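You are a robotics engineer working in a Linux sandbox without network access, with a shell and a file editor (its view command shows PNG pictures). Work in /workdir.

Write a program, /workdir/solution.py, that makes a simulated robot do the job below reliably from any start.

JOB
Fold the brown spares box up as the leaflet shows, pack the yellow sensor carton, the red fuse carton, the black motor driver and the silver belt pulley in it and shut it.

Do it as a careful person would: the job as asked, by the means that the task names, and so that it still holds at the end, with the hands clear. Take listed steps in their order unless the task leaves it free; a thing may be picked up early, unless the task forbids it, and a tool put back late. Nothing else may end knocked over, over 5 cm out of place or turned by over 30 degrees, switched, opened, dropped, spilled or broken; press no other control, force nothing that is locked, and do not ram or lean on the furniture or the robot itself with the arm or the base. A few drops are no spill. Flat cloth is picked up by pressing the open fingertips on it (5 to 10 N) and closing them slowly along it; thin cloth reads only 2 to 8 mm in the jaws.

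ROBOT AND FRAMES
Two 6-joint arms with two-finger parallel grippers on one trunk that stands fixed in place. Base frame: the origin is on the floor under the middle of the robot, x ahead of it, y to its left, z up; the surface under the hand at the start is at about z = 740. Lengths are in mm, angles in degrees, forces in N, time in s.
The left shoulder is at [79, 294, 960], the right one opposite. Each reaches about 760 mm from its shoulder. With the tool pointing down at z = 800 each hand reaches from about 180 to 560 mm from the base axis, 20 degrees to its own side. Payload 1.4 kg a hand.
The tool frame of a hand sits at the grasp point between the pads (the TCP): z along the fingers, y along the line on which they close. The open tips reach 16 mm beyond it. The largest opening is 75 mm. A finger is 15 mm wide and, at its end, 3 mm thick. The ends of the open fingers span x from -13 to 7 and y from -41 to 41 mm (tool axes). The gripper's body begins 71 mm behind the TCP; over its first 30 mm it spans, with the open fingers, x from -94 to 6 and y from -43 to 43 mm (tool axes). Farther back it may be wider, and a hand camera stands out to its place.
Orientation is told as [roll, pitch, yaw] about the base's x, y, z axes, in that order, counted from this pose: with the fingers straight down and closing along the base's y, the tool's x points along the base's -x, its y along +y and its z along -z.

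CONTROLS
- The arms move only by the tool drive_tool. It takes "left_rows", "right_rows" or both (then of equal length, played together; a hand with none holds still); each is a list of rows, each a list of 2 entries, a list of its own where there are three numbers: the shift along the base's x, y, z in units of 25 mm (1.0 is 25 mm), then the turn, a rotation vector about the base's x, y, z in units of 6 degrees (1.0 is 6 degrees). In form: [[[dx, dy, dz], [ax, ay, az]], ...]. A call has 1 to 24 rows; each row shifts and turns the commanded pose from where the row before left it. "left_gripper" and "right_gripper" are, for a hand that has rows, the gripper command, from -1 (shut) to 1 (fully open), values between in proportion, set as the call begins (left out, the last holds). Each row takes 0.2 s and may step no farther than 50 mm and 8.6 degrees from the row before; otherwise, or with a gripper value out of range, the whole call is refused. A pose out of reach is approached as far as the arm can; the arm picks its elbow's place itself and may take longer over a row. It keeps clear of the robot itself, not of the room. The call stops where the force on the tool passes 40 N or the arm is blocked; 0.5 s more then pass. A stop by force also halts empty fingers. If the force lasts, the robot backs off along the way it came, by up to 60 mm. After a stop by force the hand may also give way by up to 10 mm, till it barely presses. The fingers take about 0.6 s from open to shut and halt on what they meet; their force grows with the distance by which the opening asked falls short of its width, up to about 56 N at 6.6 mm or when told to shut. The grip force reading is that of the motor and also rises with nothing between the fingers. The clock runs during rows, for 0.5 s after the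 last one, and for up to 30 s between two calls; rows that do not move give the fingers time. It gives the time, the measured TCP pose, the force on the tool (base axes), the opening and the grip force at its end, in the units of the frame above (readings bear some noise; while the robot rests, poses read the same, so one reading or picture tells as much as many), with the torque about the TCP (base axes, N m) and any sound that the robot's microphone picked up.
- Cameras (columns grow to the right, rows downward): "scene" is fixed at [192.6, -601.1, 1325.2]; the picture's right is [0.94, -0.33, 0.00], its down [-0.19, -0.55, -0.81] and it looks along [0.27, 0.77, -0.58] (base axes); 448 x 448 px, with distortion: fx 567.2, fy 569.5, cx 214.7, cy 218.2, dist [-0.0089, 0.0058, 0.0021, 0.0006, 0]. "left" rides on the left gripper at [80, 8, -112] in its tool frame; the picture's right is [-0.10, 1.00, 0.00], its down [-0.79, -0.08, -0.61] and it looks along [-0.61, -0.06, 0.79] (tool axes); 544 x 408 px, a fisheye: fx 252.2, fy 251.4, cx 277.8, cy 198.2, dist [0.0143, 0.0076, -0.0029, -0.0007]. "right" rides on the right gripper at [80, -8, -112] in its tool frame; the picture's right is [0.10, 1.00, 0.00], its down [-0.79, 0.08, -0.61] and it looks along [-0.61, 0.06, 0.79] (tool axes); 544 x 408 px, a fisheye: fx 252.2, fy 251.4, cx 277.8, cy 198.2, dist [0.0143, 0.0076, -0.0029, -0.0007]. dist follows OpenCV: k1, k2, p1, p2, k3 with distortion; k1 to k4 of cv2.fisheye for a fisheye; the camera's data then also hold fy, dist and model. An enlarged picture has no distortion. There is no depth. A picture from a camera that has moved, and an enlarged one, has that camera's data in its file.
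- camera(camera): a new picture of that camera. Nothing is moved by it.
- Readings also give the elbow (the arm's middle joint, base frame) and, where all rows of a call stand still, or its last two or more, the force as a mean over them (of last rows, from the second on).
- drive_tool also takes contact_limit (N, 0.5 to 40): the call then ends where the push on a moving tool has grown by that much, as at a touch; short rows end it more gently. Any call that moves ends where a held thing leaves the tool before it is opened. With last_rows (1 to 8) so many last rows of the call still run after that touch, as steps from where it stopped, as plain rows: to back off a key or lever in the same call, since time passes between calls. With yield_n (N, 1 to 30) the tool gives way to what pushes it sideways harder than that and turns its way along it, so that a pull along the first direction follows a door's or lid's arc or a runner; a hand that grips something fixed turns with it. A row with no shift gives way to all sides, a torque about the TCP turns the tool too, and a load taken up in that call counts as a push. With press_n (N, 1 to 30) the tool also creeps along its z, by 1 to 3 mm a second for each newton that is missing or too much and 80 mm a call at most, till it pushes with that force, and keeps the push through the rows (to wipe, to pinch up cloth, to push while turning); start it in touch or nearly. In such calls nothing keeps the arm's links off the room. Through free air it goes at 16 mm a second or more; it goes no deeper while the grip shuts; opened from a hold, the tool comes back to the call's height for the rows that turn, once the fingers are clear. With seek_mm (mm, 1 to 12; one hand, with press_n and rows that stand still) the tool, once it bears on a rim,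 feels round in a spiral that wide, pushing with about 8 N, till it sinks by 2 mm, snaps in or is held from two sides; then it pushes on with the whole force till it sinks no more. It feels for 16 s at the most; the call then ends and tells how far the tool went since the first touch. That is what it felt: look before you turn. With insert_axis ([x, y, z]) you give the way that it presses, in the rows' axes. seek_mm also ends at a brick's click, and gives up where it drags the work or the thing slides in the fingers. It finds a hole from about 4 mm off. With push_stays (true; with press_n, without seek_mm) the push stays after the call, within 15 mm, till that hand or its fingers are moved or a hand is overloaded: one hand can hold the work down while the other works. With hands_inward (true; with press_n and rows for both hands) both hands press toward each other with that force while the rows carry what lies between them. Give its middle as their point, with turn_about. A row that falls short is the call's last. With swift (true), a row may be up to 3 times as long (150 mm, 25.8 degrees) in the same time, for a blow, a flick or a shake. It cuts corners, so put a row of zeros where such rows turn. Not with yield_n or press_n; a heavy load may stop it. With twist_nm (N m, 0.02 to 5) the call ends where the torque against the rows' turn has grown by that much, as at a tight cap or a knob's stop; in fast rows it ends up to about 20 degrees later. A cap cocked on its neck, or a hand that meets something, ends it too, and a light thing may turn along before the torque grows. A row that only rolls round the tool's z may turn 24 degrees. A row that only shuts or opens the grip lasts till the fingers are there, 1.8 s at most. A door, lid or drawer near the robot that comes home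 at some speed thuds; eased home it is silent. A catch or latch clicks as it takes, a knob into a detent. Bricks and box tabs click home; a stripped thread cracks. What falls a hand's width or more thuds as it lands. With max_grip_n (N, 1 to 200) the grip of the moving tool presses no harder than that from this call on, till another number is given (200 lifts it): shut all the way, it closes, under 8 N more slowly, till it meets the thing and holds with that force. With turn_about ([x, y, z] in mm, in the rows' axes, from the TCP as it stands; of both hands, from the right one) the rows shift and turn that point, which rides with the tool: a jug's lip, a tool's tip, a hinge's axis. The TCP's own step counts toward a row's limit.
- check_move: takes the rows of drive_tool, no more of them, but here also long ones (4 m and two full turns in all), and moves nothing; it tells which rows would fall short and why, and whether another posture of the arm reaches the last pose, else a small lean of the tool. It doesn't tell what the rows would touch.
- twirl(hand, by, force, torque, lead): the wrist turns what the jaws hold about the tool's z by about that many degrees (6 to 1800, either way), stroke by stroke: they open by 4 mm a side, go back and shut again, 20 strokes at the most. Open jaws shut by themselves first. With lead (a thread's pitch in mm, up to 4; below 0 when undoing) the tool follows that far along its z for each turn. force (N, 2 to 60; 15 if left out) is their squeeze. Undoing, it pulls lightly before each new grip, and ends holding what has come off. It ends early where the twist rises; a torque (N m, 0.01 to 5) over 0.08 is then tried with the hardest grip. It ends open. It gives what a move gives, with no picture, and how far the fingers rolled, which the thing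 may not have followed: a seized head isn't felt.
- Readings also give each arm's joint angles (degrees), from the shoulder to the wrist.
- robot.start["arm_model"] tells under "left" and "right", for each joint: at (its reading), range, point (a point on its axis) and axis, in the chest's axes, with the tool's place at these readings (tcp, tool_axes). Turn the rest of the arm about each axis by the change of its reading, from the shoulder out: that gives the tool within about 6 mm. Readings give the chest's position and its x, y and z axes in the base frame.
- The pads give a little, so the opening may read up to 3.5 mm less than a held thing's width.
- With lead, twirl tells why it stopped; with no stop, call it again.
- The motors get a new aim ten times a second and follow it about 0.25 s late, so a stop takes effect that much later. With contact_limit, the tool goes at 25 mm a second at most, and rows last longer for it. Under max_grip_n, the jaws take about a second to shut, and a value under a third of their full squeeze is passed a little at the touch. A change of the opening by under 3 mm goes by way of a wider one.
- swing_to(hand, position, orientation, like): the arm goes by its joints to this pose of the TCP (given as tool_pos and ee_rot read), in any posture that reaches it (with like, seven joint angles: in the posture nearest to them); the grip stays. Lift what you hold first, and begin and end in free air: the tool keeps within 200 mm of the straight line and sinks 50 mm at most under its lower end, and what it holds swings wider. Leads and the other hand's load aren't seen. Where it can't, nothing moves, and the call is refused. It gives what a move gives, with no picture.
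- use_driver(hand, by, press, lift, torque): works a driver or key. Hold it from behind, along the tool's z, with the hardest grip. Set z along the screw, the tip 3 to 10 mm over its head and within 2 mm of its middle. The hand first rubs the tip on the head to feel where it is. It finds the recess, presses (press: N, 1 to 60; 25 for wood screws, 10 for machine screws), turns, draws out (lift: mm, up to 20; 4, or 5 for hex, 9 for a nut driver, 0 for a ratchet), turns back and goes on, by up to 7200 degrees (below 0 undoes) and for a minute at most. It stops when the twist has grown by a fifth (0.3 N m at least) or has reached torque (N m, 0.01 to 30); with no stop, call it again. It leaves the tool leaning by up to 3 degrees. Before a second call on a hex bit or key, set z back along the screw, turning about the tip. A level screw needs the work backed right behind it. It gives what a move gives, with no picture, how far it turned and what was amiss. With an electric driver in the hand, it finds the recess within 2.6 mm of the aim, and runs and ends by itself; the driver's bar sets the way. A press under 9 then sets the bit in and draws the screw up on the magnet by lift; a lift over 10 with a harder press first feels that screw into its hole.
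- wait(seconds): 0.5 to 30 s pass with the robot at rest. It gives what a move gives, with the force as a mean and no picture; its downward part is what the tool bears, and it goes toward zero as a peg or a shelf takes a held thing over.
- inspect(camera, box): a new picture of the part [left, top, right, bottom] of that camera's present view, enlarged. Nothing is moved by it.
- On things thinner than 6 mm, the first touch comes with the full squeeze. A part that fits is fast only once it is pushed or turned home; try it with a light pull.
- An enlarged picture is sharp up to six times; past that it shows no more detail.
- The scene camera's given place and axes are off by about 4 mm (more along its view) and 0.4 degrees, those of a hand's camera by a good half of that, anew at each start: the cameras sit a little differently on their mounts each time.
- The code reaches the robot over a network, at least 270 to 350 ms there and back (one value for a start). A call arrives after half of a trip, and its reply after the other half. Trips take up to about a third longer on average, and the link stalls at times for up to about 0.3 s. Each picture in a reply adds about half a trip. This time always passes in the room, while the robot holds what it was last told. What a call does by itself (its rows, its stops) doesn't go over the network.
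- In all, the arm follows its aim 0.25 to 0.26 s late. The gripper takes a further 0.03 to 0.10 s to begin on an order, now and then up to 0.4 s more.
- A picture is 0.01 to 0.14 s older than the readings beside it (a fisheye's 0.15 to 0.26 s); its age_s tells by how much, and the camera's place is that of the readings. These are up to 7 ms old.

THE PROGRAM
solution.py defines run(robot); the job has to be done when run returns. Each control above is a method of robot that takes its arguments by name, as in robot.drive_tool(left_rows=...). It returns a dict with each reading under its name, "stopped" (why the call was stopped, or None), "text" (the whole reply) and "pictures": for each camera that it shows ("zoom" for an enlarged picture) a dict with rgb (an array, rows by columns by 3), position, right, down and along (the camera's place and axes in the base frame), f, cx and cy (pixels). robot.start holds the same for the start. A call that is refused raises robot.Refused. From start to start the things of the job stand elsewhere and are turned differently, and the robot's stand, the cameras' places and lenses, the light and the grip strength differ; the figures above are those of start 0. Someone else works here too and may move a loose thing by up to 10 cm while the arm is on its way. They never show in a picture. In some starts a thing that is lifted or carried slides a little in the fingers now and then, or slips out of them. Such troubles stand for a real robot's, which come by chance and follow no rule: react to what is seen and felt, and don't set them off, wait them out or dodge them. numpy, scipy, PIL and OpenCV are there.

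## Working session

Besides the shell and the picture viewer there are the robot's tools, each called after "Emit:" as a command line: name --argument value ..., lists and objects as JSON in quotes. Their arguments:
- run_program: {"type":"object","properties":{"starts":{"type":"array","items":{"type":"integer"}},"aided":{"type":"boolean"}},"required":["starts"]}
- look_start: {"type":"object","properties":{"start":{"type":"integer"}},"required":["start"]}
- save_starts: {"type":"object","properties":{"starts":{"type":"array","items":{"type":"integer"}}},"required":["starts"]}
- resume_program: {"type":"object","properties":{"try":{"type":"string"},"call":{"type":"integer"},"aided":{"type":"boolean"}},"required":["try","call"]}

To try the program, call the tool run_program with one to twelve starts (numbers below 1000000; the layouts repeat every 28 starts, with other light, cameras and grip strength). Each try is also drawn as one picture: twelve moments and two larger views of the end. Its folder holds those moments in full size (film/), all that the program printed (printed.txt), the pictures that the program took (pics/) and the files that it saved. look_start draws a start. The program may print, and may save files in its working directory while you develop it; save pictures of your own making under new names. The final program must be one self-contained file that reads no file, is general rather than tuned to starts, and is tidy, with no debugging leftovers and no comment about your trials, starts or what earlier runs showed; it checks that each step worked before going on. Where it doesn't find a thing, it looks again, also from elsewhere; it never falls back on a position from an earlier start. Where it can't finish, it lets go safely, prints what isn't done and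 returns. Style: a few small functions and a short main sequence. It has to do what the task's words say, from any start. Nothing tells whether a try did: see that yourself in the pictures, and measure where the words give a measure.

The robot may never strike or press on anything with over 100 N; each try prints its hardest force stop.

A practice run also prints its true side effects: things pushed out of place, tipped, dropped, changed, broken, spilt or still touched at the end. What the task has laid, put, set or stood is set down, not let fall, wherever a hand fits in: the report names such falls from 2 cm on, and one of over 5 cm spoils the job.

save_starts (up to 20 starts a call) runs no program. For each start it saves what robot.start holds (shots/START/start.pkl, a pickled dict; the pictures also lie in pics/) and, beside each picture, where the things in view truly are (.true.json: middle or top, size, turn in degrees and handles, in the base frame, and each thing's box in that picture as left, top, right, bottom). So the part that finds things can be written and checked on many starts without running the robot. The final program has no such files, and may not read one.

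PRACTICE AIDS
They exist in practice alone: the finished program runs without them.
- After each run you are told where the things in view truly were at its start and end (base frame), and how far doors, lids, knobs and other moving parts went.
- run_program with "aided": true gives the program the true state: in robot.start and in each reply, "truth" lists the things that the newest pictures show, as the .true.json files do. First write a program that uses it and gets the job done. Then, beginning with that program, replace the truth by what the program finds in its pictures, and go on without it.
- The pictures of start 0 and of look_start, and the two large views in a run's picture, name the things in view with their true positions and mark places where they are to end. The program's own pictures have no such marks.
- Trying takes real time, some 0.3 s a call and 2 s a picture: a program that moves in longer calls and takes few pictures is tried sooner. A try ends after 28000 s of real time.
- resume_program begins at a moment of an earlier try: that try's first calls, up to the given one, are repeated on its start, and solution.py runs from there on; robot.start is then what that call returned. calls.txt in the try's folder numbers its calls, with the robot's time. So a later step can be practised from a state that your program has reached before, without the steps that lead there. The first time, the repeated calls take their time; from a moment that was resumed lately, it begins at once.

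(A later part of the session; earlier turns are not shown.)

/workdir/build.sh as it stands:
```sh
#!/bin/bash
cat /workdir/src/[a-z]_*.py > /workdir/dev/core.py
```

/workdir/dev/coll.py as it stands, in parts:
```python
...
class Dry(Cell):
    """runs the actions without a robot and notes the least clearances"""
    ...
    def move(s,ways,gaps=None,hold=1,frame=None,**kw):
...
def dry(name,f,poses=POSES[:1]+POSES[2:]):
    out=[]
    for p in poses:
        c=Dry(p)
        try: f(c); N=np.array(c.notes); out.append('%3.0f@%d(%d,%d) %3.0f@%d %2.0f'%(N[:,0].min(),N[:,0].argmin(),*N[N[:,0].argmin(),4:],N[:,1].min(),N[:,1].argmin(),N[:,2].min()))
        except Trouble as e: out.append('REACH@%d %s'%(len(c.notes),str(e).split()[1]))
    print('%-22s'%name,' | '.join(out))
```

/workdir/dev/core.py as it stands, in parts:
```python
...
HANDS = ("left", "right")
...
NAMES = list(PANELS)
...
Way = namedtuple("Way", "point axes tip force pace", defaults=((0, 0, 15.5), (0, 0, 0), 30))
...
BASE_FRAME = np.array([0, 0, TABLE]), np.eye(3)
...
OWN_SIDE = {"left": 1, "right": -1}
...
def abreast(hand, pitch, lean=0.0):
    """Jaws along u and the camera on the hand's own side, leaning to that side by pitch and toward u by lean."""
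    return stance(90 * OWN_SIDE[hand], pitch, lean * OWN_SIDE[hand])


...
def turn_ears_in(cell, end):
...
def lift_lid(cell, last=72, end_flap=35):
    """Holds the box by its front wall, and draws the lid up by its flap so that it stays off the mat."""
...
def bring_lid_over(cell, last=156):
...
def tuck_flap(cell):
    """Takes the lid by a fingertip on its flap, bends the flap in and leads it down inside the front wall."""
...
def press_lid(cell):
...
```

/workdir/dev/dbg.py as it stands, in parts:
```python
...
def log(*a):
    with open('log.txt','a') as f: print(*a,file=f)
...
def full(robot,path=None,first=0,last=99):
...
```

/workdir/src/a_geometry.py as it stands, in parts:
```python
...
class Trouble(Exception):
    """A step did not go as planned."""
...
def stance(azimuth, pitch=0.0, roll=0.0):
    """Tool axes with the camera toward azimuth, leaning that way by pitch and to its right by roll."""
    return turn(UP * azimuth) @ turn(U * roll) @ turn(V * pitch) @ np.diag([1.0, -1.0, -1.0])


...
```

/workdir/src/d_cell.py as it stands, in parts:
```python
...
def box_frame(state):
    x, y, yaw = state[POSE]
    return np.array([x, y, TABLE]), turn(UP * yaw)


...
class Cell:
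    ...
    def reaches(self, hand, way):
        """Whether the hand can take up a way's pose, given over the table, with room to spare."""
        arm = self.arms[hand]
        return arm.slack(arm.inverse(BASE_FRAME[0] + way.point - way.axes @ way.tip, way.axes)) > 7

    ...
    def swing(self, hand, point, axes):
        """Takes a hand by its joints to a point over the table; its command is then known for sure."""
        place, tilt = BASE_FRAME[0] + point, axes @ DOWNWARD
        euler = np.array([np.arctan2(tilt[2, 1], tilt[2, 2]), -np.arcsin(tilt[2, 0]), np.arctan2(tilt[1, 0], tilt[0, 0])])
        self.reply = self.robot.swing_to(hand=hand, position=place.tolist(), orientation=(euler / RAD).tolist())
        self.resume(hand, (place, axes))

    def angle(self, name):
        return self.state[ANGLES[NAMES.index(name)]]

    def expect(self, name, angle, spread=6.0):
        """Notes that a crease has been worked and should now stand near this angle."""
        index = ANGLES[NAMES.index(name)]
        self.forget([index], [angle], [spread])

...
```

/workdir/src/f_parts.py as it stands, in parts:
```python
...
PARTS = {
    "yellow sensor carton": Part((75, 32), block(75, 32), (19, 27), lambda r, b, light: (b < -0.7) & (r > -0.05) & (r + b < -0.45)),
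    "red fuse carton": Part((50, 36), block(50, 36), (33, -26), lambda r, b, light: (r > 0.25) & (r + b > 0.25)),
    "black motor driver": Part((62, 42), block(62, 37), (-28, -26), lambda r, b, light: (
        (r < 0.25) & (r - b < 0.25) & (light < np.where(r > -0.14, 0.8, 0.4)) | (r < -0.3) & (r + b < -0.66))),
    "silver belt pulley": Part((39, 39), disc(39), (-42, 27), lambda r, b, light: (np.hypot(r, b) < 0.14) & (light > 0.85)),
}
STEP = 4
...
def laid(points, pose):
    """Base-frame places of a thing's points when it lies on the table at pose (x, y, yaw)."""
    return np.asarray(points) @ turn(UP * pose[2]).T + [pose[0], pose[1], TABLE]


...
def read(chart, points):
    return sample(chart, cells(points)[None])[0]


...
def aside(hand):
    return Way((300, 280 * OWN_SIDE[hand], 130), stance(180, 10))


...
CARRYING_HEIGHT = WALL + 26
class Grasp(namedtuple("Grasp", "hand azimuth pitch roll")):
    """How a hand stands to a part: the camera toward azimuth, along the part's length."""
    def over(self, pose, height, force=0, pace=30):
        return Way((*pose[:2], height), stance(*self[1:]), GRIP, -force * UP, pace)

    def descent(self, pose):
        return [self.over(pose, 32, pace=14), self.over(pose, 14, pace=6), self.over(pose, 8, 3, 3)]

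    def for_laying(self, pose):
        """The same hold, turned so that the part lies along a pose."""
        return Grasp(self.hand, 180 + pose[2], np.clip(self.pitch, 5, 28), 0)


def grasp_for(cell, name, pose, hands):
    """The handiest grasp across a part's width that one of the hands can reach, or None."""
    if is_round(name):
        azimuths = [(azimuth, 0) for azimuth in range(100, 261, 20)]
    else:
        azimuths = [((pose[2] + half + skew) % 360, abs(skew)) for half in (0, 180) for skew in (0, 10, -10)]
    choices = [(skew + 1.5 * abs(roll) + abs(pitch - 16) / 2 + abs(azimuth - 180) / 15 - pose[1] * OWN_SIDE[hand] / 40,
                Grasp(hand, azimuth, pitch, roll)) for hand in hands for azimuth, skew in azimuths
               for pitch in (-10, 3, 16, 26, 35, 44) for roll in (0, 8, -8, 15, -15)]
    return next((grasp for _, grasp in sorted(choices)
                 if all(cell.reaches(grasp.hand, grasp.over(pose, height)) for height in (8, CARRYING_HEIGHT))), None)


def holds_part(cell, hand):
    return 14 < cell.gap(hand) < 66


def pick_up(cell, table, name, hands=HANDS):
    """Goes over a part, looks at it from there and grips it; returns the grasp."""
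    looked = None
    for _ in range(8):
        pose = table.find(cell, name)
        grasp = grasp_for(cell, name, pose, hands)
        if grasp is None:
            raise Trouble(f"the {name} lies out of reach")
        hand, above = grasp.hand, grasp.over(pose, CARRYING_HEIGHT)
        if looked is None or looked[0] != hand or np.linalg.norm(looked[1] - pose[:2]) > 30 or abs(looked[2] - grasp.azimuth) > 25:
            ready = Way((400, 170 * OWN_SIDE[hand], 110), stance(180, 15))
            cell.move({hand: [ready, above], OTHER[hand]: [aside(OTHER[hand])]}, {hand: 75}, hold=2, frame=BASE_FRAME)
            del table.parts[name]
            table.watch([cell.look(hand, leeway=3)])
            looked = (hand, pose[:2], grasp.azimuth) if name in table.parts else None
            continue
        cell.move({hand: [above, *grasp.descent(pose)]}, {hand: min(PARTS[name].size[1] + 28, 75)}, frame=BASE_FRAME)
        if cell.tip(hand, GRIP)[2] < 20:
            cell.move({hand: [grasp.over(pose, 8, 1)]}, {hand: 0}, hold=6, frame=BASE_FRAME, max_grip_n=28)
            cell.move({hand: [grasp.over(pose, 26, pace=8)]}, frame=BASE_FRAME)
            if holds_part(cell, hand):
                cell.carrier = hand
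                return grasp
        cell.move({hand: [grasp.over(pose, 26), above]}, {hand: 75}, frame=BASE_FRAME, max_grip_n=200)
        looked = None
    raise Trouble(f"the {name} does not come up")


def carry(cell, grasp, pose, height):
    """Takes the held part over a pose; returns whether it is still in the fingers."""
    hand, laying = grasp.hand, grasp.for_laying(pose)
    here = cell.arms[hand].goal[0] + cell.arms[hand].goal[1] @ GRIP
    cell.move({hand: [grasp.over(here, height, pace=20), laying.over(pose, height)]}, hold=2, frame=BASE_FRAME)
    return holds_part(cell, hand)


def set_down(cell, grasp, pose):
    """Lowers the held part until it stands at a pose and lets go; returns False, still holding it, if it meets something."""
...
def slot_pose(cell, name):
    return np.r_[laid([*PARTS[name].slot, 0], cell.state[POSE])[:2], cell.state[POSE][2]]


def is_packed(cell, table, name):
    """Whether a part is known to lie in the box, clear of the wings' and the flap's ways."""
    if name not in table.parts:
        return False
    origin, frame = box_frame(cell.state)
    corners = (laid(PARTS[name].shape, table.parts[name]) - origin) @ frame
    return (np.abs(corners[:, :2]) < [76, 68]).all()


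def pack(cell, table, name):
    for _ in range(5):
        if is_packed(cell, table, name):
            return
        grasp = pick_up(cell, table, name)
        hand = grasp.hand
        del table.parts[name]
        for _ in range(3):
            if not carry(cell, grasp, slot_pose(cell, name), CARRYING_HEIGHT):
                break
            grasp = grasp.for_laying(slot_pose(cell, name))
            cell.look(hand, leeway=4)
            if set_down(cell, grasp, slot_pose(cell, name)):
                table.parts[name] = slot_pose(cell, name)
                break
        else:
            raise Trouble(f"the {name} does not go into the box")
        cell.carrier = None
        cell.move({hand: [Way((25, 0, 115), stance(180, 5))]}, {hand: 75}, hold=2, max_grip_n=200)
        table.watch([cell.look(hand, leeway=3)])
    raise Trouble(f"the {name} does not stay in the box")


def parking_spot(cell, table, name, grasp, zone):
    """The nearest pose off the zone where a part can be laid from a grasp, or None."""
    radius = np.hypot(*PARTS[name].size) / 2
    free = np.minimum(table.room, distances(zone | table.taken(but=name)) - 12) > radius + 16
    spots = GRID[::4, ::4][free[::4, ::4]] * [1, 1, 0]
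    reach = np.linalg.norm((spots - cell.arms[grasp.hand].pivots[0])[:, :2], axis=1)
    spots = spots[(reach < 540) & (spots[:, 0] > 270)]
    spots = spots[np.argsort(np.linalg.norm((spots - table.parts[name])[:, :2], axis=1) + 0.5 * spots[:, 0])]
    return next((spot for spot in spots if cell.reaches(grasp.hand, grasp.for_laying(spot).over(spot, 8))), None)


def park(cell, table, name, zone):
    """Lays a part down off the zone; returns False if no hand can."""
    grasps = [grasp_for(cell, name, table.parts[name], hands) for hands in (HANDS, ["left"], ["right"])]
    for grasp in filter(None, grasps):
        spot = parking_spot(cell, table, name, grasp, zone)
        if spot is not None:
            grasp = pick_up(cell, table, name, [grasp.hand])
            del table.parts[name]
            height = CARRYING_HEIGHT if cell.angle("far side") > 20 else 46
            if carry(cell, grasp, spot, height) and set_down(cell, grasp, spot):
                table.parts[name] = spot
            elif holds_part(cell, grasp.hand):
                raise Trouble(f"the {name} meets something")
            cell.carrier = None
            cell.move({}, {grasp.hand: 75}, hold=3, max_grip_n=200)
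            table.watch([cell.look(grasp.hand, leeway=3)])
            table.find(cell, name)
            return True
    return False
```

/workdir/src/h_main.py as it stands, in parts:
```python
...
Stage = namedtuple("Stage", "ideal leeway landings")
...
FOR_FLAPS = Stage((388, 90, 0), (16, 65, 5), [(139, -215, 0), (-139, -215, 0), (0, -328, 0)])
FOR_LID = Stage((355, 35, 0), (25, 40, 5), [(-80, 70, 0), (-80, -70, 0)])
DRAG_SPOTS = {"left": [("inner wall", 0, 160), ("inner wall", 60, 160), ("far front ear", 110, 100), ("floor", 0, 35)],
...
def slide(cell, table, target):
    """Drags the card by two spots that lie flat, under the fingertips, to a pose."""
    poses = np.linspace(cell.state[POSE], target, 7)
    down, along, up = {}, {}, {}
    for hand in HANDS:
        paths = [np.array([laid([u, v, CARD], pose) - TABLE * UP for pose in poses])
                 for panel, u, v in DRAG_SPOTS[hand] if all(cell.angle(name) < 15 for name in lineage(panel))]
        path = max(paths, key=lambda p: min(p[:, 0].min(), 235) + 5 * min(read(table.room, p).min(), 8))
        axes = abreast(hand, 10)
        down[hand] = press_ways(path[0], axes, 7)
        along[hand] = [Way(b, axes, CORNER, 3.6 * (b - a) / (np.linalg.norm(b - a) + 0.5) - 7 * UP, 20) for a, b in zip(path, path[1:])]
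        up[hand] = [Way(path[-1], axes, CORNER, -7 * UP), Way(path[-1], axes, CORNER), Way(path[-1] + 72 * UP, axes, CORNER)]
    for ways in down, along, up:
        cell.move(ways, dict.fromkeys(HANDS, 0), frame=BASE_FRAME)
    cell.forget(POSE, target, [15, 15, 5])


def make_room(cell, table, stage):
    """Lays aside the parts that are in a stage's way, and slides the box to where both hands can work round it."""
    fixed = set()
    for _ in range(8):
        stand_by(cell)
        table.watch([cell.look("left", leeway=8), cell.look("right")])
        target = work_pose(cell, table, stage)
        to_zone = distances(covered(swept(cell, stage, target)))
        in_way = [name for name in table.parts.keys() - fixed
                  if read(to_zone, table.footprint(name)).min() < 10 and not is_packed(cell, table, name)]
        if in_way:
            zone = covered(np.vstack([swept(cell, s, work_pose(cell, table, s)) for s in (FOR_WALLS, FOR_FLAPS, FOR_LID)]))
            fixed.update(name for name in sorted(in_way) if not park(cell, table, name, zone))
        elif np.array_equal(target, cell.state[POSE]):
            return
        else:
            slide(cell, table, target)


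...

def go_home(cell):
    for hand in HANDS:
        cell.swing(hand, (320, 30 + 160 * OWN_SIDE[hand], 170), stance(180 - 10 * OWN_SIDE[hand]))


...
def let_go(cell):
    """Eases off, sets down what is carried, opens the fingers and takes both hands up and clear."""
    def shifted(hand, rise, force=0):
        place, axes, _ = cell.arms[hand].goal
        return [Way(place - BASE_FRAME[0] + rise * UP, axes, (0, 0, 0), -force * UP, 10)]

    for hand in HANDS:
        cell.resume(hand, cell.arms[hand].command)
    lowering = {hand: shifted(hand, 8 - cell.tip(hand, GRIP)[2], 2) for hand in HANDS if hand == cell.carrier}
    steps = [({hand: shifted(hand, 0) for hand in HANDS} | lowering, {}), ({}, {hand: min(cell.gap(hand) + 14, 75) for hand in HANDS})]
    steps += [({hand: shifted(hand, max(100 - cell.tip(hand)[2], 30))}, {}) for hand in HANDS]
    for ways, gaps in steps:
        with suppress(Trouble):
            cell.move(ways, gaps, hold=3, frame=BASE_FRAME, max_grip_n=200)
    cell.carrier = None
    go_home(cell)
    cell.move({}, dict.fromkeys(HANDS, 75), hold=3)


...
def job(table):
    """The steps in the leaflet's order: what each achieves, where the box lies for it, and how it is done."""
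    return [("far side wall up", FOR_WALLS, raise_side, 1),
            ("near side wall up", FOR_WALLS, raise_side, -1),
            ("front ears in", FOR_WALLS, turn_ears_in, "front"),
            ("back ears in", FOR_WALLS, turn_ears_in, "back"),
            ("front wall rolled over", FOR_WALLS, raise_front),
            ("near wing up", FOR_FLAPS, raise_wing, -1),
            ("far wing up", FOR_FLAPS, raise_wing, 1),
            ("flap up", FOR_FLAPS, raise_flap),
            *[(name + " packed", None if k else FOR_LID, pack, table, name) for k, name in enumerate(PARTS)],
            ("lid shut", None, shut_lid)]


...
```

Emit:
resume_program --try "078_start10" --call 335 --aided true

```text
start 10: the program crashed; ended at 926 s after 54 calls; force stops 0; side effects: none; picture: runs/081_start10/film.png
truly, at the start (base frame, mm): brown spares box middle [367.0, 24.0, 741.0], turned 157.0 degrees; yellow sensor carton middle [565.0, 170.0, 750.0], turned 21.0 degrees; brown spares box inside top [367.0, 22.0, 743.0], turned 157.0 degrees; red fuse carton middle [617.0, 71.0, 750.0], turned 158.0 degrees; black motor driver middle [631.0, -19.0, 749.0], turned -92.0 degrees; silver belt pulley middle [624.0, -140.0, 750.0], turned -59.0 degrees; yellow plug middle [303.0, -431.0, 746.0], turned -90.0 degrees; yellow plug middle [303.0, -471.0, 746.0], turned -90.0 degrees; yellow plug middle [303.0, -391.0, 746.0], turned -90.0 degrees; yellow plug middle [303.0, -511.0, 746.0], turned -90.0 degrees; brown spares box right front ear middle [307.0, 161.0, 741.0], turned to -0.0 degrees (shut 90.0, open 0.0); brown spares box right side middle [267.0, 67.0, 741.0], turned to -0.0 degrees (shut 90.0, open 0.0); yellow lead middle [460.0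, -432.0, 743.0]; yellow lead middle [460.0, -472.0, 743.0]; brown spares box front wall middle [408.0, 118.0, 741.0], turned to -0.0 degrees (shut 90.0, open 0.0); brown spares box wall top middle [419.0, 144.0, 741.0], turned to -0.0 degrees (shut 90.0, open 0.0)
truly, at the end (base frame, mm): brown spares box middle [360.0, 65.0, 741.0], turned -180.0 degrees; yellow sensor carton middle [380.0, 94.0, 753.0], turned 0.0 degrees; brown spares box inside top [360.0, 63.0, 743.0], turned -180.0 degrees; red fuse carton middle [407.0, 36.0, 753.0], turned -180.0 degrees; black motor driver middle [347.0, 42.0, 752.0], turned -177.0 degrees; silver belt pulley middle [323.0, 95.0, 753.0], turned -58.0 degrees; brown spares box wall top middle [360.0, 139.0, 792.0], turned to 92.8 degrees (shut 90.0, open 0.0); brown spares box right front ear middle [305.0, 138.0, 767.0], turned to 89.6 degrees (shut 90.0, open 0.0); brown spares box right side middle [276.0, 65.0, 767.0], turned to 90.5 degrees (shut 90.0, open 0.0); brown spares box inner wall middle [360.0, 135.0, 767.0], turned to 86.4 degrees (shut 90.0, open 0.0); brown spares box front wall middle [360.0, 142.0, 767.0], turned to 89.5 degrees (shut 90.0, open 0.0); brown spares box right back ear middle [305.0, -6.0, 767.0], turned to 95.3 degrees (shut 90.0, open 0.0); brown spares box left side middle [444.0, 65.0, 767.0], turned to 90.1 degrees (shut 90.0, open 0.0); brown spares box left back ear middle [416.0, -2.0, 767.0], turned to 101.2 degrees (shut 90.0, open 0.0); brown spares box back wall middle [360.0, -37.0, 741.0], turned to 0.0 degrees (shut 90.0, open 0.0); brown spares box right lid wing middle [285.0, -138.0, 761.0], turned to 101.5 degrees (shut 90.0, open 0.0)
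truly, parts that move: brown spares box right front ear turns from 90 (shut) to 0 (open) degrees: -0 at the start, -0 to 89.6 on the way, 89.6 at the end; brown spares box right side turns from 90 (shut) to 0 (open) degrees: -0 at the start, -0 to 90.5 on the way, 90.5 at the end; brown spares box front wall turns from 90 (shut) to 0 (open) degrees: -0 at the start, -0 to 89.5 on the way, 89.5 at the end; brown spares box wall top turns from 90 (shut) to 0 (open) degrees: -0 at the start, -0 to 92.8 on the way, 92.8 at the end; brown spares box inner wall turns from 90 (shut) to 0 (open) degrees: 86.4 at the start, 86.4 to 86.4 on the way, 86.4 at the end; brown spares box lid turns from 90 (shut) to 0 (open) degrees: -0 at the start, -0.1 to -0 on the way, -0 at the end; brown spares box right lid wing turns from 90 (shut) to 0 (open) degrees: 101.5 at the start, 101.5 to 101.5 on the way, 101.5 at the end; brown spares box back wall turns from 90 (shut) to 0 (open) degrees: -0 at the start, -0 to 0.1 on the way, 0 at the end
ll, *args)
  File "/workdir/dev/core.py", line 1258, in pack
    if set_down(cell, grasp, slot_pose(cell, name)):
       ~~~~~~~~^^^^^^^^^^^^^^^^^^^^^^^^^^^^^^^^^^^^
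  File "/workdir/dev/core.py", line 1224, in set_down
    cell.move({hand: [laying.over(pose, cell.tip(hand, GRIP)[2]), *laying.descent(pose), laying.over(pose, 7, 5)]}, hold=2, frame=BASE_FRAME)
    ~~~~~~~~~^^^^^^^^^^^^^^^^^^^^^^^^^^^^^^^^^^^^^^^^^^^^^^^^^^^^^^^^^^^^^^^^^^^^^^^^^^^^^^^^^^^^^^^^^^^^^^^^^^^^^^^^^^^^^^^^^^^^^^^^^^^^^^^^
  File "/workdir/dev/dbg.py", line 32, in move
    try: Cell.move(s,ways,gaps,hold,frame,**kw)
         ~~~~~~~~~^^^^^^^^^^^^^^^^^^^^^^^^^^^^^
  File "/workdir/dev/core.py", line 500, in move
    paths, hold = self.drive(paths, gaps, hold, options), 0
                  ~~~~~~~~~~^^^^^^^^^^^^^^^^^^^^^^^^^^^^
  File "/workdir/dev/dbg.py", line 39, in drive
    r=Cell.drive(s,*a)
  File "/workdir/dev/core.py", line 516, in drive
    raise Trouble("a move fell short")
core.Trouble: a move fell short

During handling of the above exception, another exception occurred:

Traceback (most recent call last):
  File "solution.py", line 7, in run
    log('STEP',name); attempt(c,pack,t,name); c.zoom(); c.keep(name[:3])
                      ~~~~~~~^^^^^^^^^^^^^^^
  File "/workdir/dev/core.py", line 1538, in attempt
    let_go(cell)
    ~~~~~~^^^^^^
  File "/workdir/dev/core.py", line 1525, in let_go
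    go_home(cell)
    ~~~~~~~^^^^^^
  File "/workdir/dev/core.py", line 1493, in go_home
    cell.swing(hand, (320, 30 + 160 * OWN_SIDE[hand], 170), stance(180 - 10 * OWN_SIDE[hand]))
    ~~~~~~~~~~^^^^^^^^^^^^^^^^^^^^^^^^^^^^^^^^^^^^^^^^^^^^^^^^^^^^^^^^^^^^^^^^^^^^^^^^^^^^^^^^
  File "/workdir/dev/core.py", line 556, in swing
    self.reply = self.robot.swing_to(hand=hand, position=place.tolist(), orientation=(euler / RAD).tolist())
                 ~~~~~~~~~~~~~~~~~~~^^^^^^^^^^^^^^^^^^^^^^^^^^^^^^^^^^^^^^^^^^^^^^^^^^^^^^^^^^^^^^^^^^^^^^^^
  File "/workdir/dev/dbg.py", line 64, in f
    out=getattr(s.r,k)(**kw); s.n+=1; return out
Refused: it found no way there; nothing moved
```

```bash
cd /workdir && ./lg
```

```text
/workdir/runs/081_start10
STEP yellow sensor carton|t806 l(450,200,140)e(-3,4,-5) r(300,-280,130)e(3,1,1) yel(582,172,750,14,0) red(617,71,750,158,0) bla(631,-19,749,-92,0) sil(624,-140,750,-59,0)| L1 l 95 (350,64,1)| W yel(570,168,12) red(606,68,157)|t810 l(570,168,80)e(-1,1,2) r(300,-280,130)e(2,1,1)| L2 l 0 (350,64,1)| W red(610,70,158) yel(575,170,14) bla(624,-18,91) sil(618,-138,-21)|t814 l(575,170,8)e(-3,2,1) g60 b0.9|t816 l(575,170,8)e(-1,-2,0) g31 b0.9|t818 l(575,170,26)e(-5,2,-11) g31 yel(577,174,754,14,1)|t822 l(368,91,80)e(-3,0,-5) g31 yel(376,94,817,1,1)| L3 l 188 (350,61,1)|t826 l(369,89,7)e(-3,1,2) g31 b1.0 yel(377,93,753,1,1)|t828 l(369,89,8)e(-3,4,1) g41 b1.3|t830 l(369,89,80)e(2,1,-3) g41|t832 l(25,0,115)e(-3,2,-2)| L4 l 269 (351,60,2)| W red(607,70,161) yel(371,90,0)| zoom|KEEP yel call 350|STEP red fuse carton|t836 l(607,70,80)e(-1,2,5) r(300,-280,130)e(0,0,1)| L5 l 0 (351,60,2)| W bla(619,-20,90) sil(613,-142,2) red(608,66,158)|t841 l(608,66,8)e(-3,1,2) g64 b1.0|t843 l(608,66,8)e(-2,-2,2) g35 b1.1 red(616,67,750,157,0)|t844 l(608,66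,26)e(-5,0,-13) g35 red(613,68,751,157,1)|t848 l(385,36,80)e(-3,-2,-8) g35 red(393,34,811,-179,10)| L6 l 172 (350,60,2)|t852 l(383,35,7)e(-1,-4,10) g35 b1.4 (361,62,741,1,0) yel(379,91,753,1,0) red(394,34,757,-179,9)|t854 l(383,35,8)e(-3,-1,3) g45 b1.6 red(393,34,753,-179,0)|t856 l(383,35,80)e(0,-2,-3) g45|t858 l(25,0,115)e(0,1,2)| L7 l 282 (352,59,2)| W red(388,30,2)| zoom|KEEP red call 363|STEP black motor driver|t868 r(619,-20,80)e(4,-1,4) l(300,280,130)e(2,1,-1)| L8 r 111 (354,60,1)| W bla(622,-22,88)|t875 r(622,-22,8)e(0,-2,4) g70 b1.1|t877 r(622,-22,8)e(-3,0,2) g44 b1.2 bla(631,-16,750,-97,0)|t879 r(622,-22,26)e(-2,-1,-13) g44|t884 r(326,33,80)e(-2,0,-6) g43 bla(341,34,808,-175,18)| L9 r 335 (352,62,1)|t888 r(325,36,7)e(5,5,11) g41 b1.5 red(408,34,753,-179,0) bla(349,42,753,-179,2)|t890 r(325,36,8)e(2,4,4) g51 b1.9 NBE=95 bla(349,41,752,-179,0)|t892 r(325,36,80)e(0,1,-4) g51 bla(348,40,752,-177,0)|t894 r(25,0,115)e(1,-2,5)| L10 r 227 (354,63,1)| W yel(374,92,-1) red(404,34,4) bla(342,38,3)| zoom|KEEP bla call 376|STEP silver belt pulley|t900 r(613,-142,80)e(5,3,3) l(300,280,130)e(1,2,-1)| L11 r 0 (354,63,1)| W sil(612,-138,-10)|t904 r(612,-138,8)e(-3,1,0) g67 b0.9|t906 r(612,-138,8)e(-3,2,-1) g38 b0.7|t908 r(612,-138,26)e(2,4,-4) g38 sil(628,-139,763,-59,0)|t913 r(311,89,80)e(-3,-2,0) g38 sil(321,88,822,-57,0)| L12 r 288 (354,61,1)|TROUBLE a move fell short ["right hand out of reach, approached as far as the arm can: row 11 (row 11: the arm would meet the robot's body; short by 5.0 mm and 1.0 degrees)"]|PRINT Trouble: a move fell short|t918 l(298,282,144)e(0,0,0) r(302,85,14)e(4,5,9) g38 b2.1 sil(323,92,758,-58,0)|t920 (360,65,741,0,0) yel(380,94,753,0,0) red(407,36,753,-180,0) bla(347,42,752,-177,0) sil(322,94,753,-58,0)|t922 l(298,282,174)e(-1,1,-2)|t925 r(302,85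,114)e(9,13,14) g52|
409_zoom 423_zoom 437_zoom 
```

```bash
cd /workdir && python3 - <<'E'
s=open('src/f_parts.py').read()
s=s.replace("(19, 27)","(23, 27)").replace("(33, -26)","(35, -25)").replace("(-28, -26)","(-33, -25)").replace("(-42, 27)","(-45, 27)")
s=s.replace('''        """The same hold, turned so that the part lies along a pose."""
        return Grasp(self.hand, 180 + pose[2], np.clip(self.pitch, 5, 28), 0)''','''        """The same hold, turned so that the part lies along a pose and the camera stays off the robot's body."""
        return Grasp(self.hand, 180 + pose[2], max(min(self.pitch, 28, (pose[0] - 278) / 2), 3), 0)''')
s=s.replace('''        cell.move({hand: [above, *grasp.descent(pose)]}, {hand: min(PARTS[name].size[1] + 28, 75)}, frame=BASE_FRAME)''','''        opening = min(PARTS[name].size[1] + (15 if is_inside(cell, table, name, 95) else 28), 75)
        cell.move({hand: [above, *grasp.descent(pose)]}, {hand: opening}, frame=BASE_FRAME)''')
i=s.index('def is_packed'); j=s.index('def pack(')
s=s[:i]+'''def is_inside(cell, table, name, bounds):
    """Whether a part is known to lie within bounds about the box's middle."""
    origin, frame = box_frame(cell.state)
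    return name in table.parts and (np.abs((laid(PARTS[name].shape, table.parts[name]) - origin) @ frame)[:, :2] < bounds).all()


'''+s[j:]
s=s.replace('''    for _ in range(5):
        if is_packed(cell, table, name):
            return
''','''    """Lays a part in the box, and lays it anew if it is in the way of the wings or the flap."""
    for bounds in [(68, 60)] * 3 + [(88, 80)] * 3:
        if is_inside(cell, table, name, bounds):
            return
''')
s=s.replace('''            height = CARRYING_HEIGHT if cell.angle("far side") > 20 else 46''','''            height = CARRYING_HEIGHT if cell.angle("far side") > 20 else 56''')
s=s.replace('''def parking_spot(''','''def check_packing(cell, table):
    for name in PARTS:
        pack(cell, table, name)


def parking_spot(''')
s=s.replace("(spots[:, 0] > 270)","(spots[:, 0] > 290)")
open('src/f_parts.py','w').write(s)
s=open('src/h_main.py').read()
s=s.replace("not is_packed(cell, table, name)","not is_inside(cell, table, name, 95)")
s=s.replace("FOR_LID = Stage((355, 35, 0), (25, 40, 5)","FOR_LID = Stage((372, 40, 0), (18, 32, 5)")
s=s.replace('''    for ways, gaps in steps:
''','''    for ways, gaps in steps + [({hand: [aside(hand)]}, {}) for hand in HANDS]:
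''')
s=s.replace('''    for hand in HANDS:
        cell.swing(hand, (320, 30 + 160 * OWN_SIDE[hand], 170), stance(180 - 10 * OWN_SIDE[hand]))
''','''    for hand in HANDS * 2:
        with suppress(cell.robot.Refused):
            if hand in pending:
                cell.swing(hand, (320, 30 + 160 * OWN_SIDE[hand], 170), stance(180 - 10 * OWN_SIDE[hand]))
                pending.remove(hand)
''').replace('''def go_home(cell):
''','''def go_home(cell):
    pending = set(HANDS)
''')
s=s.replace('''            ("lid shut", None, shut_lid)]''','''            ("parts checked", None, check_packing, table),
            ("lid shut", None, shut_lid)]''')
open('src/h_main.py','w').write(s)
E
./build.sh; cat > tmp/t7.py <<'E'
import sys; sys.path.insert(0,'dev')
from coll import *
def all_(c):
    for n in NAMES:
        if n not in('floor','back wall','lid'): c.expect(n,90)
    lift_lid(c); c.move({"right": [Way((0, -260, 200), abreast("right", 10))]}); c.expect('back wall',28); c.expect('lid',3); c.expect('flap',60); bring_lid_over(c); c.expect('back wall',90); c.expect('lid',64); tuck_flap(c); press_lid(c)
for x in (355,375,395): dry('lid%d'%x,all_,[(x,y,0) for y in (0,40,70,100)])
def ears(c):
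    for n in('far side','near side'): c.expect(n,92)
    turn_ears_in(c,'back')
for x in (385,396,408): dry('bear%d'%x,ears,[(x,y,0) for y in (10,50,80,100)])
E
python3 tmp/t7.py
```

```text
lid355                  41@16(9,9)  50@0 15 |  41@16(9,9)  50@0 17 |  41@16(9,9)  50@0 19 |  42@16(9,9)  51@0 16
lid375                  41@16(9,9)  70@0 13 |  41@16(9,9)  70@0 16 |  41@16(9,9)  70@0 18 |  41@16(9,9)  71@0 16
lid395                  40@16(9,9)  90@0 11 |  41@16(9,9)  90@0 14 |  41@16(9,9)  90@0 15 |  41@16(9,9)  91@0 15
bear385                 42@17(7,7)  58@12 18 |  42@17(7,7)  57@12 17 |  42@17(7,7)  57@12 16 |  42@17(7,7)  57@12 14
bear396                 42@17(7,7)  69@12 17 |  42@17(7,7)  68@12 15 |  42@17(7,7)  68@12 17 |  42@17(7,7)  68@12  8
bear408                 42@17(7,7)  81@12 17 |  42@17(7,7)  80@12 14 |  42@17(7,7)  80@12 11 |  42@17(7,7)  80@12 11
```

```bash
cd /workdir && python3 - <<'E'
s=open('src/f_parts.py').read()
i=s.index('    def for_laying'); j=s.index('def grasp_for')
s=s[:i]+'''    def for_laying(self, cell, pose):
        """The like hold that lays the part along a pose, with the camera off the robot's body; None if out of reach."""
        pitches = np.arange(min(28, (pose[0] - 278) / 2), -5, -4)
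        grasps = [Grasp(self.hand, 180 + pose[2], pitch, 0) for pitch in sorted(pitches, key=lambda p: abs(p - self.pitch))]
        return next((grasp for grasp in grasps if cell.reaches(self.hand, grasp.over(pose, 8))), None)


'''+s[j:]
s=s.replace('''    """Takes the held part over a pose; returns whether it is still in the fingers."""
    hand, laying = grasp.hand, grasp.for_laying(pose)
''','''    """Takes the held part over a pose; returns the grasp there, or None if the part has slipped out."""
    hand, laying = grasp.hand, grasp.for_laying(cell, pose)
    if laying is None:
        raise Trouble(f"the {hand} hand cannot lay its part down")
''').replace('''    return holds_part(cell, hand)


def set_down(cell, grasp, pose):''','''    return laying if holds_part(cell, hand) else None


def set_down(cell, laying, pose):''').replace('''    hand, laying = grasp.hand, grasp.for_laying(pose)
''','''    hand = laying.hand
''')
s=s.replace('''            if not carry(cell, grasp, slot_pose(cell, name), CARRYING_HEIGHT):
                break
            grasp = grasp.for_laying(slot_pose(cell, name))
''','''            grasp = carry(cell, grasp, slot_pose(cell, name), CARRYING_HEIGHT)
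            if grasp is None:
                break
''')
s=s.replace("if cell.reaches(grasp.hand, grasp.for_laying(spot).over(spot, 8))), None)","if grasp.for_laying(cell, spot)), None)")
s=s.replace('''            if carry(cell, grasp, spot, height) and set_down(cell, grasp, spot):''','''            laying = carry(cell, grasp, spot, height)
            if laying and set_down(cell, laying, spot):''').replace("elif holds_part(cell, grasp.hand):","elif laying:")
open('src/f_parts.py','w').write(s)
s=open('src/h_main.py').read()
s=s.replace("FOR_LID = Stage((372, 40, 0), (18, 32, 5)","FOR_LID = Stage((382, 45, 0), (18, 32, 5)")
open('src/h_main.py','w').write(s)
E
./build.sh; cat > tmp/t8.py <<'E'
import sys; sys.path.insert(0,'dev')
from coll import *
for P in [(396,50,0),(405,80,3),(382,10,-4),(360,90,0)]:
    c=Dry(P)
    print(P,[[ (lambda g: g and round(g.pitch))(Grasp(h,180,p,0).for_laying(c,slot_pose(c,n))) for n in PARTS] for h in HANDS for p in (16,)])
E
python3 tmp/t8.py
cat > solution.py <<'E'
import sys; sys.path.insert(0,'/workdir/dev')
from dbg import *
def run(robot):
    full(robot)
E
cat > lg <<'E'
#!/bin/bash
# lg [run dir pattern] [first step] [last step]: log of a run
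d=$(ls -d /workdir/runs/*${1}* | tail -1); echo $d
awk -v a=${2:--1} -v b=${3:-99} 'BEGIN{k=-1} /^STEP/{k=$2+0} k>=a&&k<=b' $d/log.txt | sed 's/  */ /g; s/ *$//' | tr '\n' '|'; echo
E
cat > sm <<'E'
#!/bin/bash
# summary of the runs with this number
for d in /workdir/runs/${1}_*; do echo -n "$(basename $d): "; awk '/^t[0-9]/{t=$1} /^STEP/{printf "[%s %s] ",$2,t} /TROUBLE|PRINT|GAVE/{printf "%s; ",substr($0,1,130)} /SOUND/{printf "%s; ", (/click/?"click":substr($0,7,60))} END{print t}' $d/log.txt; done
E
chmod +x sm
```

```text
(396, 50, 0) [[16, 16, 16, 16], [16, 16, 16, 16]]
(405, 80, 3) [[16, 16, 16, 16], [20, 16, 16, 16]]
(382, 10, -4) [[16, 16, 16, 16], [16, 16, 16, 16]]
(360, 90, 0) [[16, 16, 16, 14], [16, 16, 16, 14]]
```

Emit:
run_program --starts '[28,29]' --aided true

```text
start 28: the program ran to its end; ended at 1333 s after 591 calls; force stops 1, the hardest at 40 N; side effects: none; picture: runs/082_start28/film.png
truly, at the start (base frame, mm): brown spares box middle [292.0, 131.0, 741.0], turned -157.0 degrees; yellow sensor carton middle [525.0, 171.0, 750.0], turned -87.0 degrees; brown spares box inside top [293.0, 130.0, 743.0], turned -157.0 degrees; red fuse carton middle [554.0, 65.0, 750.0], turned -74.0 degrees; black motor driver middle [544.0, -33.0, 749.0], turned -169.0 degrees; silver belt pulley middle [548.0, -133.0, 750.0], turned 9.0 degrees; brown spares box right lid wing middle [281.0, -94.0, 741.0], turned to 0.0 degrees (shut 90.0, open 0.0); brown spares box lid middle [371.0, -52.0, 741.0], turned to 0.0 degrees (shut 90.0, open 0.0); brown spares box lid flap middle [408.0, -137.0, 741.0], turned to 0.0 degrees (shut 90.0, open 0.0); brown spares box right back ear middle [232.0, -6.0, 741.0], turned to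 0.0 degrees (shut 90.0, open 0.0); brown spares box left front ear middle [352.0, 269.0, 741.0], turned to -0.0 degrees (shut 90.0, open 0.0); brown spares box back wall middle [333.0, 37.0, 741.0], turned to -0.0 degrees (shut 90.0, open 0.0); brown spares box left side middle [393.0, 175.0, 741.0], turned to -0.0 degrees (shut 90.0, open 0.0); brown spares box front wall middle [252.0, 225.0, 741.0], turned to -0.0 degrees (shut 90.0, open 0.0); brown spares box wall top middle [241.0, 252.0, 741.0], turned to -0.0 degrees (shut 90.0, open 0.0); brown spares box inner wall middle [229.0, 278.0, 741.0], turned to -0.0 degrees (shut 90.0, open 0.0)
truly, at the end (base frame, mm): brown spares box middle [367.0, 1.0, 741.0], turned 175.0 degrees; yellow sensor carton middle [392.0, 24.0, 753.0], turned -2.0 degrees; brown spares box inside top [367.0, 0.0, 743.0], turned 175.0 degrees; red fuse carton middle [384.0, -32.0, 753.0], turned 0.0 degrees; black motor driver middle [583.0, -232.0, 749.0], turned 178.0 degrees; silver belt pulley middle [502.0, -304.0, 750.0], turned 9.0 degrees; brown spares box right back ear middle [307.0, -63.0, 766.0], turned to 99.1 degrees (shut 90.0, open 0.0); brown spares box inner wall middle [375.0, 97.0, 796.0], turned to 72.2 degrees (shut 90.0, open 0.0); brown spares box right lid wing middle [275.0, -192.0, 767.0], turned to 101.4 degrees (shut 90.0, open 0.0); brown spares box wall top middle [377.0, 117.0, 779.0], turned to 31.5 degrees (shut 90.0, open 0.0); brown spares box back wall middle [359.0, -101.0, 742.0], turned to 0.4 degrees (shut 90.0, open 0.0); brown spares box left back ear middle [425.0, -79.0, 774.0], turned to 86.1 degrees (shut 90.0, open 0.0); brown spares box lid middle [351.0, -197.0, 748.0], turned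 to 4.4 degrees (shut 90.0, open 0.0); brown spares box right front ear middle [319.0, 80.0, 766.0], turned to 88.3 degrees (shut 90.0, open 0.0); brown spares box front wall middle [375.0, 97.0, 759.0], turned to 41.6 degrees (shut 90.0, open 0.0); brown spares box lid flap middle [345.0, -262.0, 774.0], turned to 101.5 degrees (shut 90.0, open 0.0)
truly, parts that move: brown spares box right lid wing turns from 90 (shut) to 0 (open) degrees: 0 at the start, 0 to 172 on the way, 101.4 at the end; brown spares box lid turns from 90 (shut) to 0 (open) degrees: 0 at the start, -0.2 to 4.4 on the way, 4.4 at the end; brown spares box lid flap turns from 90 (shut) to 0 (open) degrees: 0 at the start, -0.1 to 172 on the way, 101.5 at the end; brown spares box right back ear turns from 90 (shut) to 0 (open) degrees: 0 at the start, -78.9 to 172.1 on the way, 99.1 at the end; brown spares box left front ear turns from 90 (shut) to 0 (open) degrees: -0 at the start, -6.3 to 150.8 on the way, 87.5 at the end; brown spares box back wall turns from 90 (shut) to 0 (open) degrees: -0 at the start, -3.9 to 19.1 on the way, 0.4 at the end; brown spares box left side turns from 90 (shut) to 0 (open) degrees: -0 at the start, -0 to 137 on the way, 73.2 at the end; brown spares box front wall turns from 90 (shut) to 0 (open) degrees: -0 at the start, -2.2 to 90.6 on the way, 41.6 at the end

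start 29: the program ran to its end; ended at 1245 s after 525 calls; force stops 0; side effects: none; picture: runs/082_start29/film.png
truly, at the start (base frame, mm): brown spares box middle [411.0, 50.0, 741.0], turned 166.0 degrees; yellow sensor carton middle [604.0, 112.0, 750.0], turned -110.0 degrees; brown spares box inside top [411.0, 48.0, 743.0], turned 166.0 degrees; red fuse carton middle [580.0, 247.0, 750.0], turned 125.0 degrees; black motor driver middle [607.0, -100.0, 749.0], turned -81.0 degrees; silver belt pulley middle [600.0, -18.0, 750.0], turned 37.0 degrees; brown spares box right lid wing middle [267.0, -124.0, 741.0], turned to 0.0 degrees (shut 90.0, open 0.0); brown spares box lid middle [364.0, -144.0, 741.0], turned to 0.0 degrees (shut 90.0, open 0.0); brown spares box back wall middle [387.0, -50.0, 741.0], turned to -0.0 degrees (shut 90.0, open 0.0); brown spares box right back ear middle [281.0, -24.0, 741.0], turned to 0.0 degrees (shut 90.0, open 0.0); brown spares box lid flap middle [342.0, -234.0, 741.0], turned to 0.0 degrees (shut 90.0, open 0.0); brown spares box left lid wing middle [460.0, -170.0, 741.0], turned to 0.0 degrees (shut 90.0, open 0.0); brown spares box right front ear middle [329.0, 175.0, 741.0], turned to -0.0 degrees (shut 90.0, open 0.0); brown spares box left back ear middle [494.0, -75.0, 741.0], turned to 0.0 degrees (shut 90.0, open 0.0); brown spares box right side middle [305.0, 75.0, 741.0], turned to -0.0 degrees (shut 90.0, open 0.0); brown spares box front wall middle [435.0, 149.0, 741.0], turned to -0.0 degrees (shut 90.0, open 0.0)
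truly, at the end (base frame, mm): brown spares box middle [398.0, 88.0, 741.0], turned -179.0 degrees; brown spares box wall top middle [396.0, 162.0, 793.0], turned to 80.8 degrees (shut 90.0, open 0.0); brown spares box front wall middle [396.0, 165.0, 767.0], turned to 89.5 degrees (shut 90.0, open 0.0); brown spares box inner wall middle [397.0, 158.0, 768.0], turned to 98.3 degrees (shut 90.0, open 0.0); brown spares box back wall middle [399.0, 11.0, 767.0], turned to 87.7 degrees (shut 90.0, open 0.0); brown spares box right back ear middle [344.0, 15.0, 767.0], turned to 92.6 degrees (shut 90.0, open 0.0); brown spares box lid middle [398.0, 81.0, 794.0], turned to 91.2 degrees (shut 90.0, open 0.0); brown spares box right lid wing middle [323.0, 83.0, 775.0], turned to 102.3 degrees (shut 90.0, open 0.0); brown spares box left side middle [482.0, 90.0, 767.0], turned to 89.7 degrees (shut 90.0, open 0.0); brown spares box right side middle [314.0, 87.0, 767.0], turned to 89.8 degrees (shut 90.0, open 0.0); leaflet middle [771.0, -7.0, 873.0], turned -90.0 degrees; yellow lead middle [460.0, -442.0, 743.0]; yellow lead middle [460.0, -482.0, 743.0]; yellow plug middle [617.0, -441.0, 746.0], turned -90.0 degrees
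truly, parts that move: brown spares box right lid wing turns from 90 (shut) to 0 (open) degrees: 0 at the start, -0.1 to 172 on the way, 102.3 at the end; brown spares box lid turns from 90 (shut) to 0 (open) degrees: 0 at the start, -0.3 to 92.1 on the way, 91.2 at the end; brown spares box back wall turns from 90 (shut) to 0 (open) degrees: -0 at the start, -2.7 to 90.6 on the way, 87.7 at the end; brown spares box right back ear turns from 90 (shut) to 0 (open) degrees: 0 at the start, -76.4 to 172 on the way, 92.6 at the end; brown spares box lid flap turns from 90 (shut) to 0 (open) degrees: 0 at the start, 0 to 172 on the way, 88.5 at the end; brown spares box left lid wing turns from 90 (shut) to 0 (open) degrees: 0 at the start, 0 to 172 on the way, 101.9 at the end; brown spares box right front ear turns from 90 (shut) to 0 (open) degrees: -0 at the start, -76.5 to 144.3 on the way, 89.6 at the end; brown spares box left back ear turns from 90 (shut) to 0 (open) degrees: 0 at the start, -2.9 to 150.3 on the way, 89.7 at the end
```

```bash
cd /workdir && ./sm 082
```

```text
082_start28: [0 t8] [1 t220] [2 t275] TROUBLE stopped in row 20 (right hand): the force on the tool passed its limit at 40 N (the readings are from after the stop); the; PRINT Trouble: stopped in row 20 (right hand): the force on the tool passed its limit at 40 N (the readings are from after the sto; [3 t422] [4 t545] PRINT Trouble: the front wall does not come up; TROUBLE the right hand cannot reach [ 588. -226.  827.] []; PRINT Trouble: the right hand cannot reach [ 588. -226.  827.]; TROUBLE the right hand cannot reach [ 588. -224.  833.] []; [5 t841] [6 t956] [7 t1011] [8 t1066] [9 t1112] PRINT Trouble: the red fuse carton does not go into the box; PRINT Trouble: the red fuse carton does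 not come up; [10 t1260] TROUBLE the right hand cannot reach [ 588. -226.  827.] []; PRINT Trouble: the right hand cannot reach [ 588. -226.  827.]; TROUBLE the right hand cannot reach [ 588. -226.  827.] []; PRINT Trouble: the right hand cannot reach [ 588. -226.  827.]; TROUBLE the right hand cannot reach [ 588. -226.  827.] []; PRINT Trouble: the right hand cannot reach [ 588. -226.  827.]; TROUBLE the right hand cannot reach [ 588. -226.  827.] []; PRINT Trouble: the right hand cannot reach [ 588. -226.  827.]; GAVE UP the right hand cannot reach [ 588. -226.  827.]; t1333
082_start29: [0 t8] [1 t79] [2 t194] [3 t294] [4 t415] PRINT Trouble: the front wall's tabs do not hold; click; [5 t698] [6 t817] [7 t937] [8 t993] [9 t1026] [10 t1053] TROUBLE the right hand cannot reach [409.  85. 870.] []; PRINT Trouble: the right hand cannot reach [409.  85. 870.]; [11 t1110] TROUBLE the right hand cannot reach [393.  90. 860.] []; PRINT Trouble: the right hand cannot reach [393.  90. 860.]; [12 t1156] [13 t1156] t1245
```

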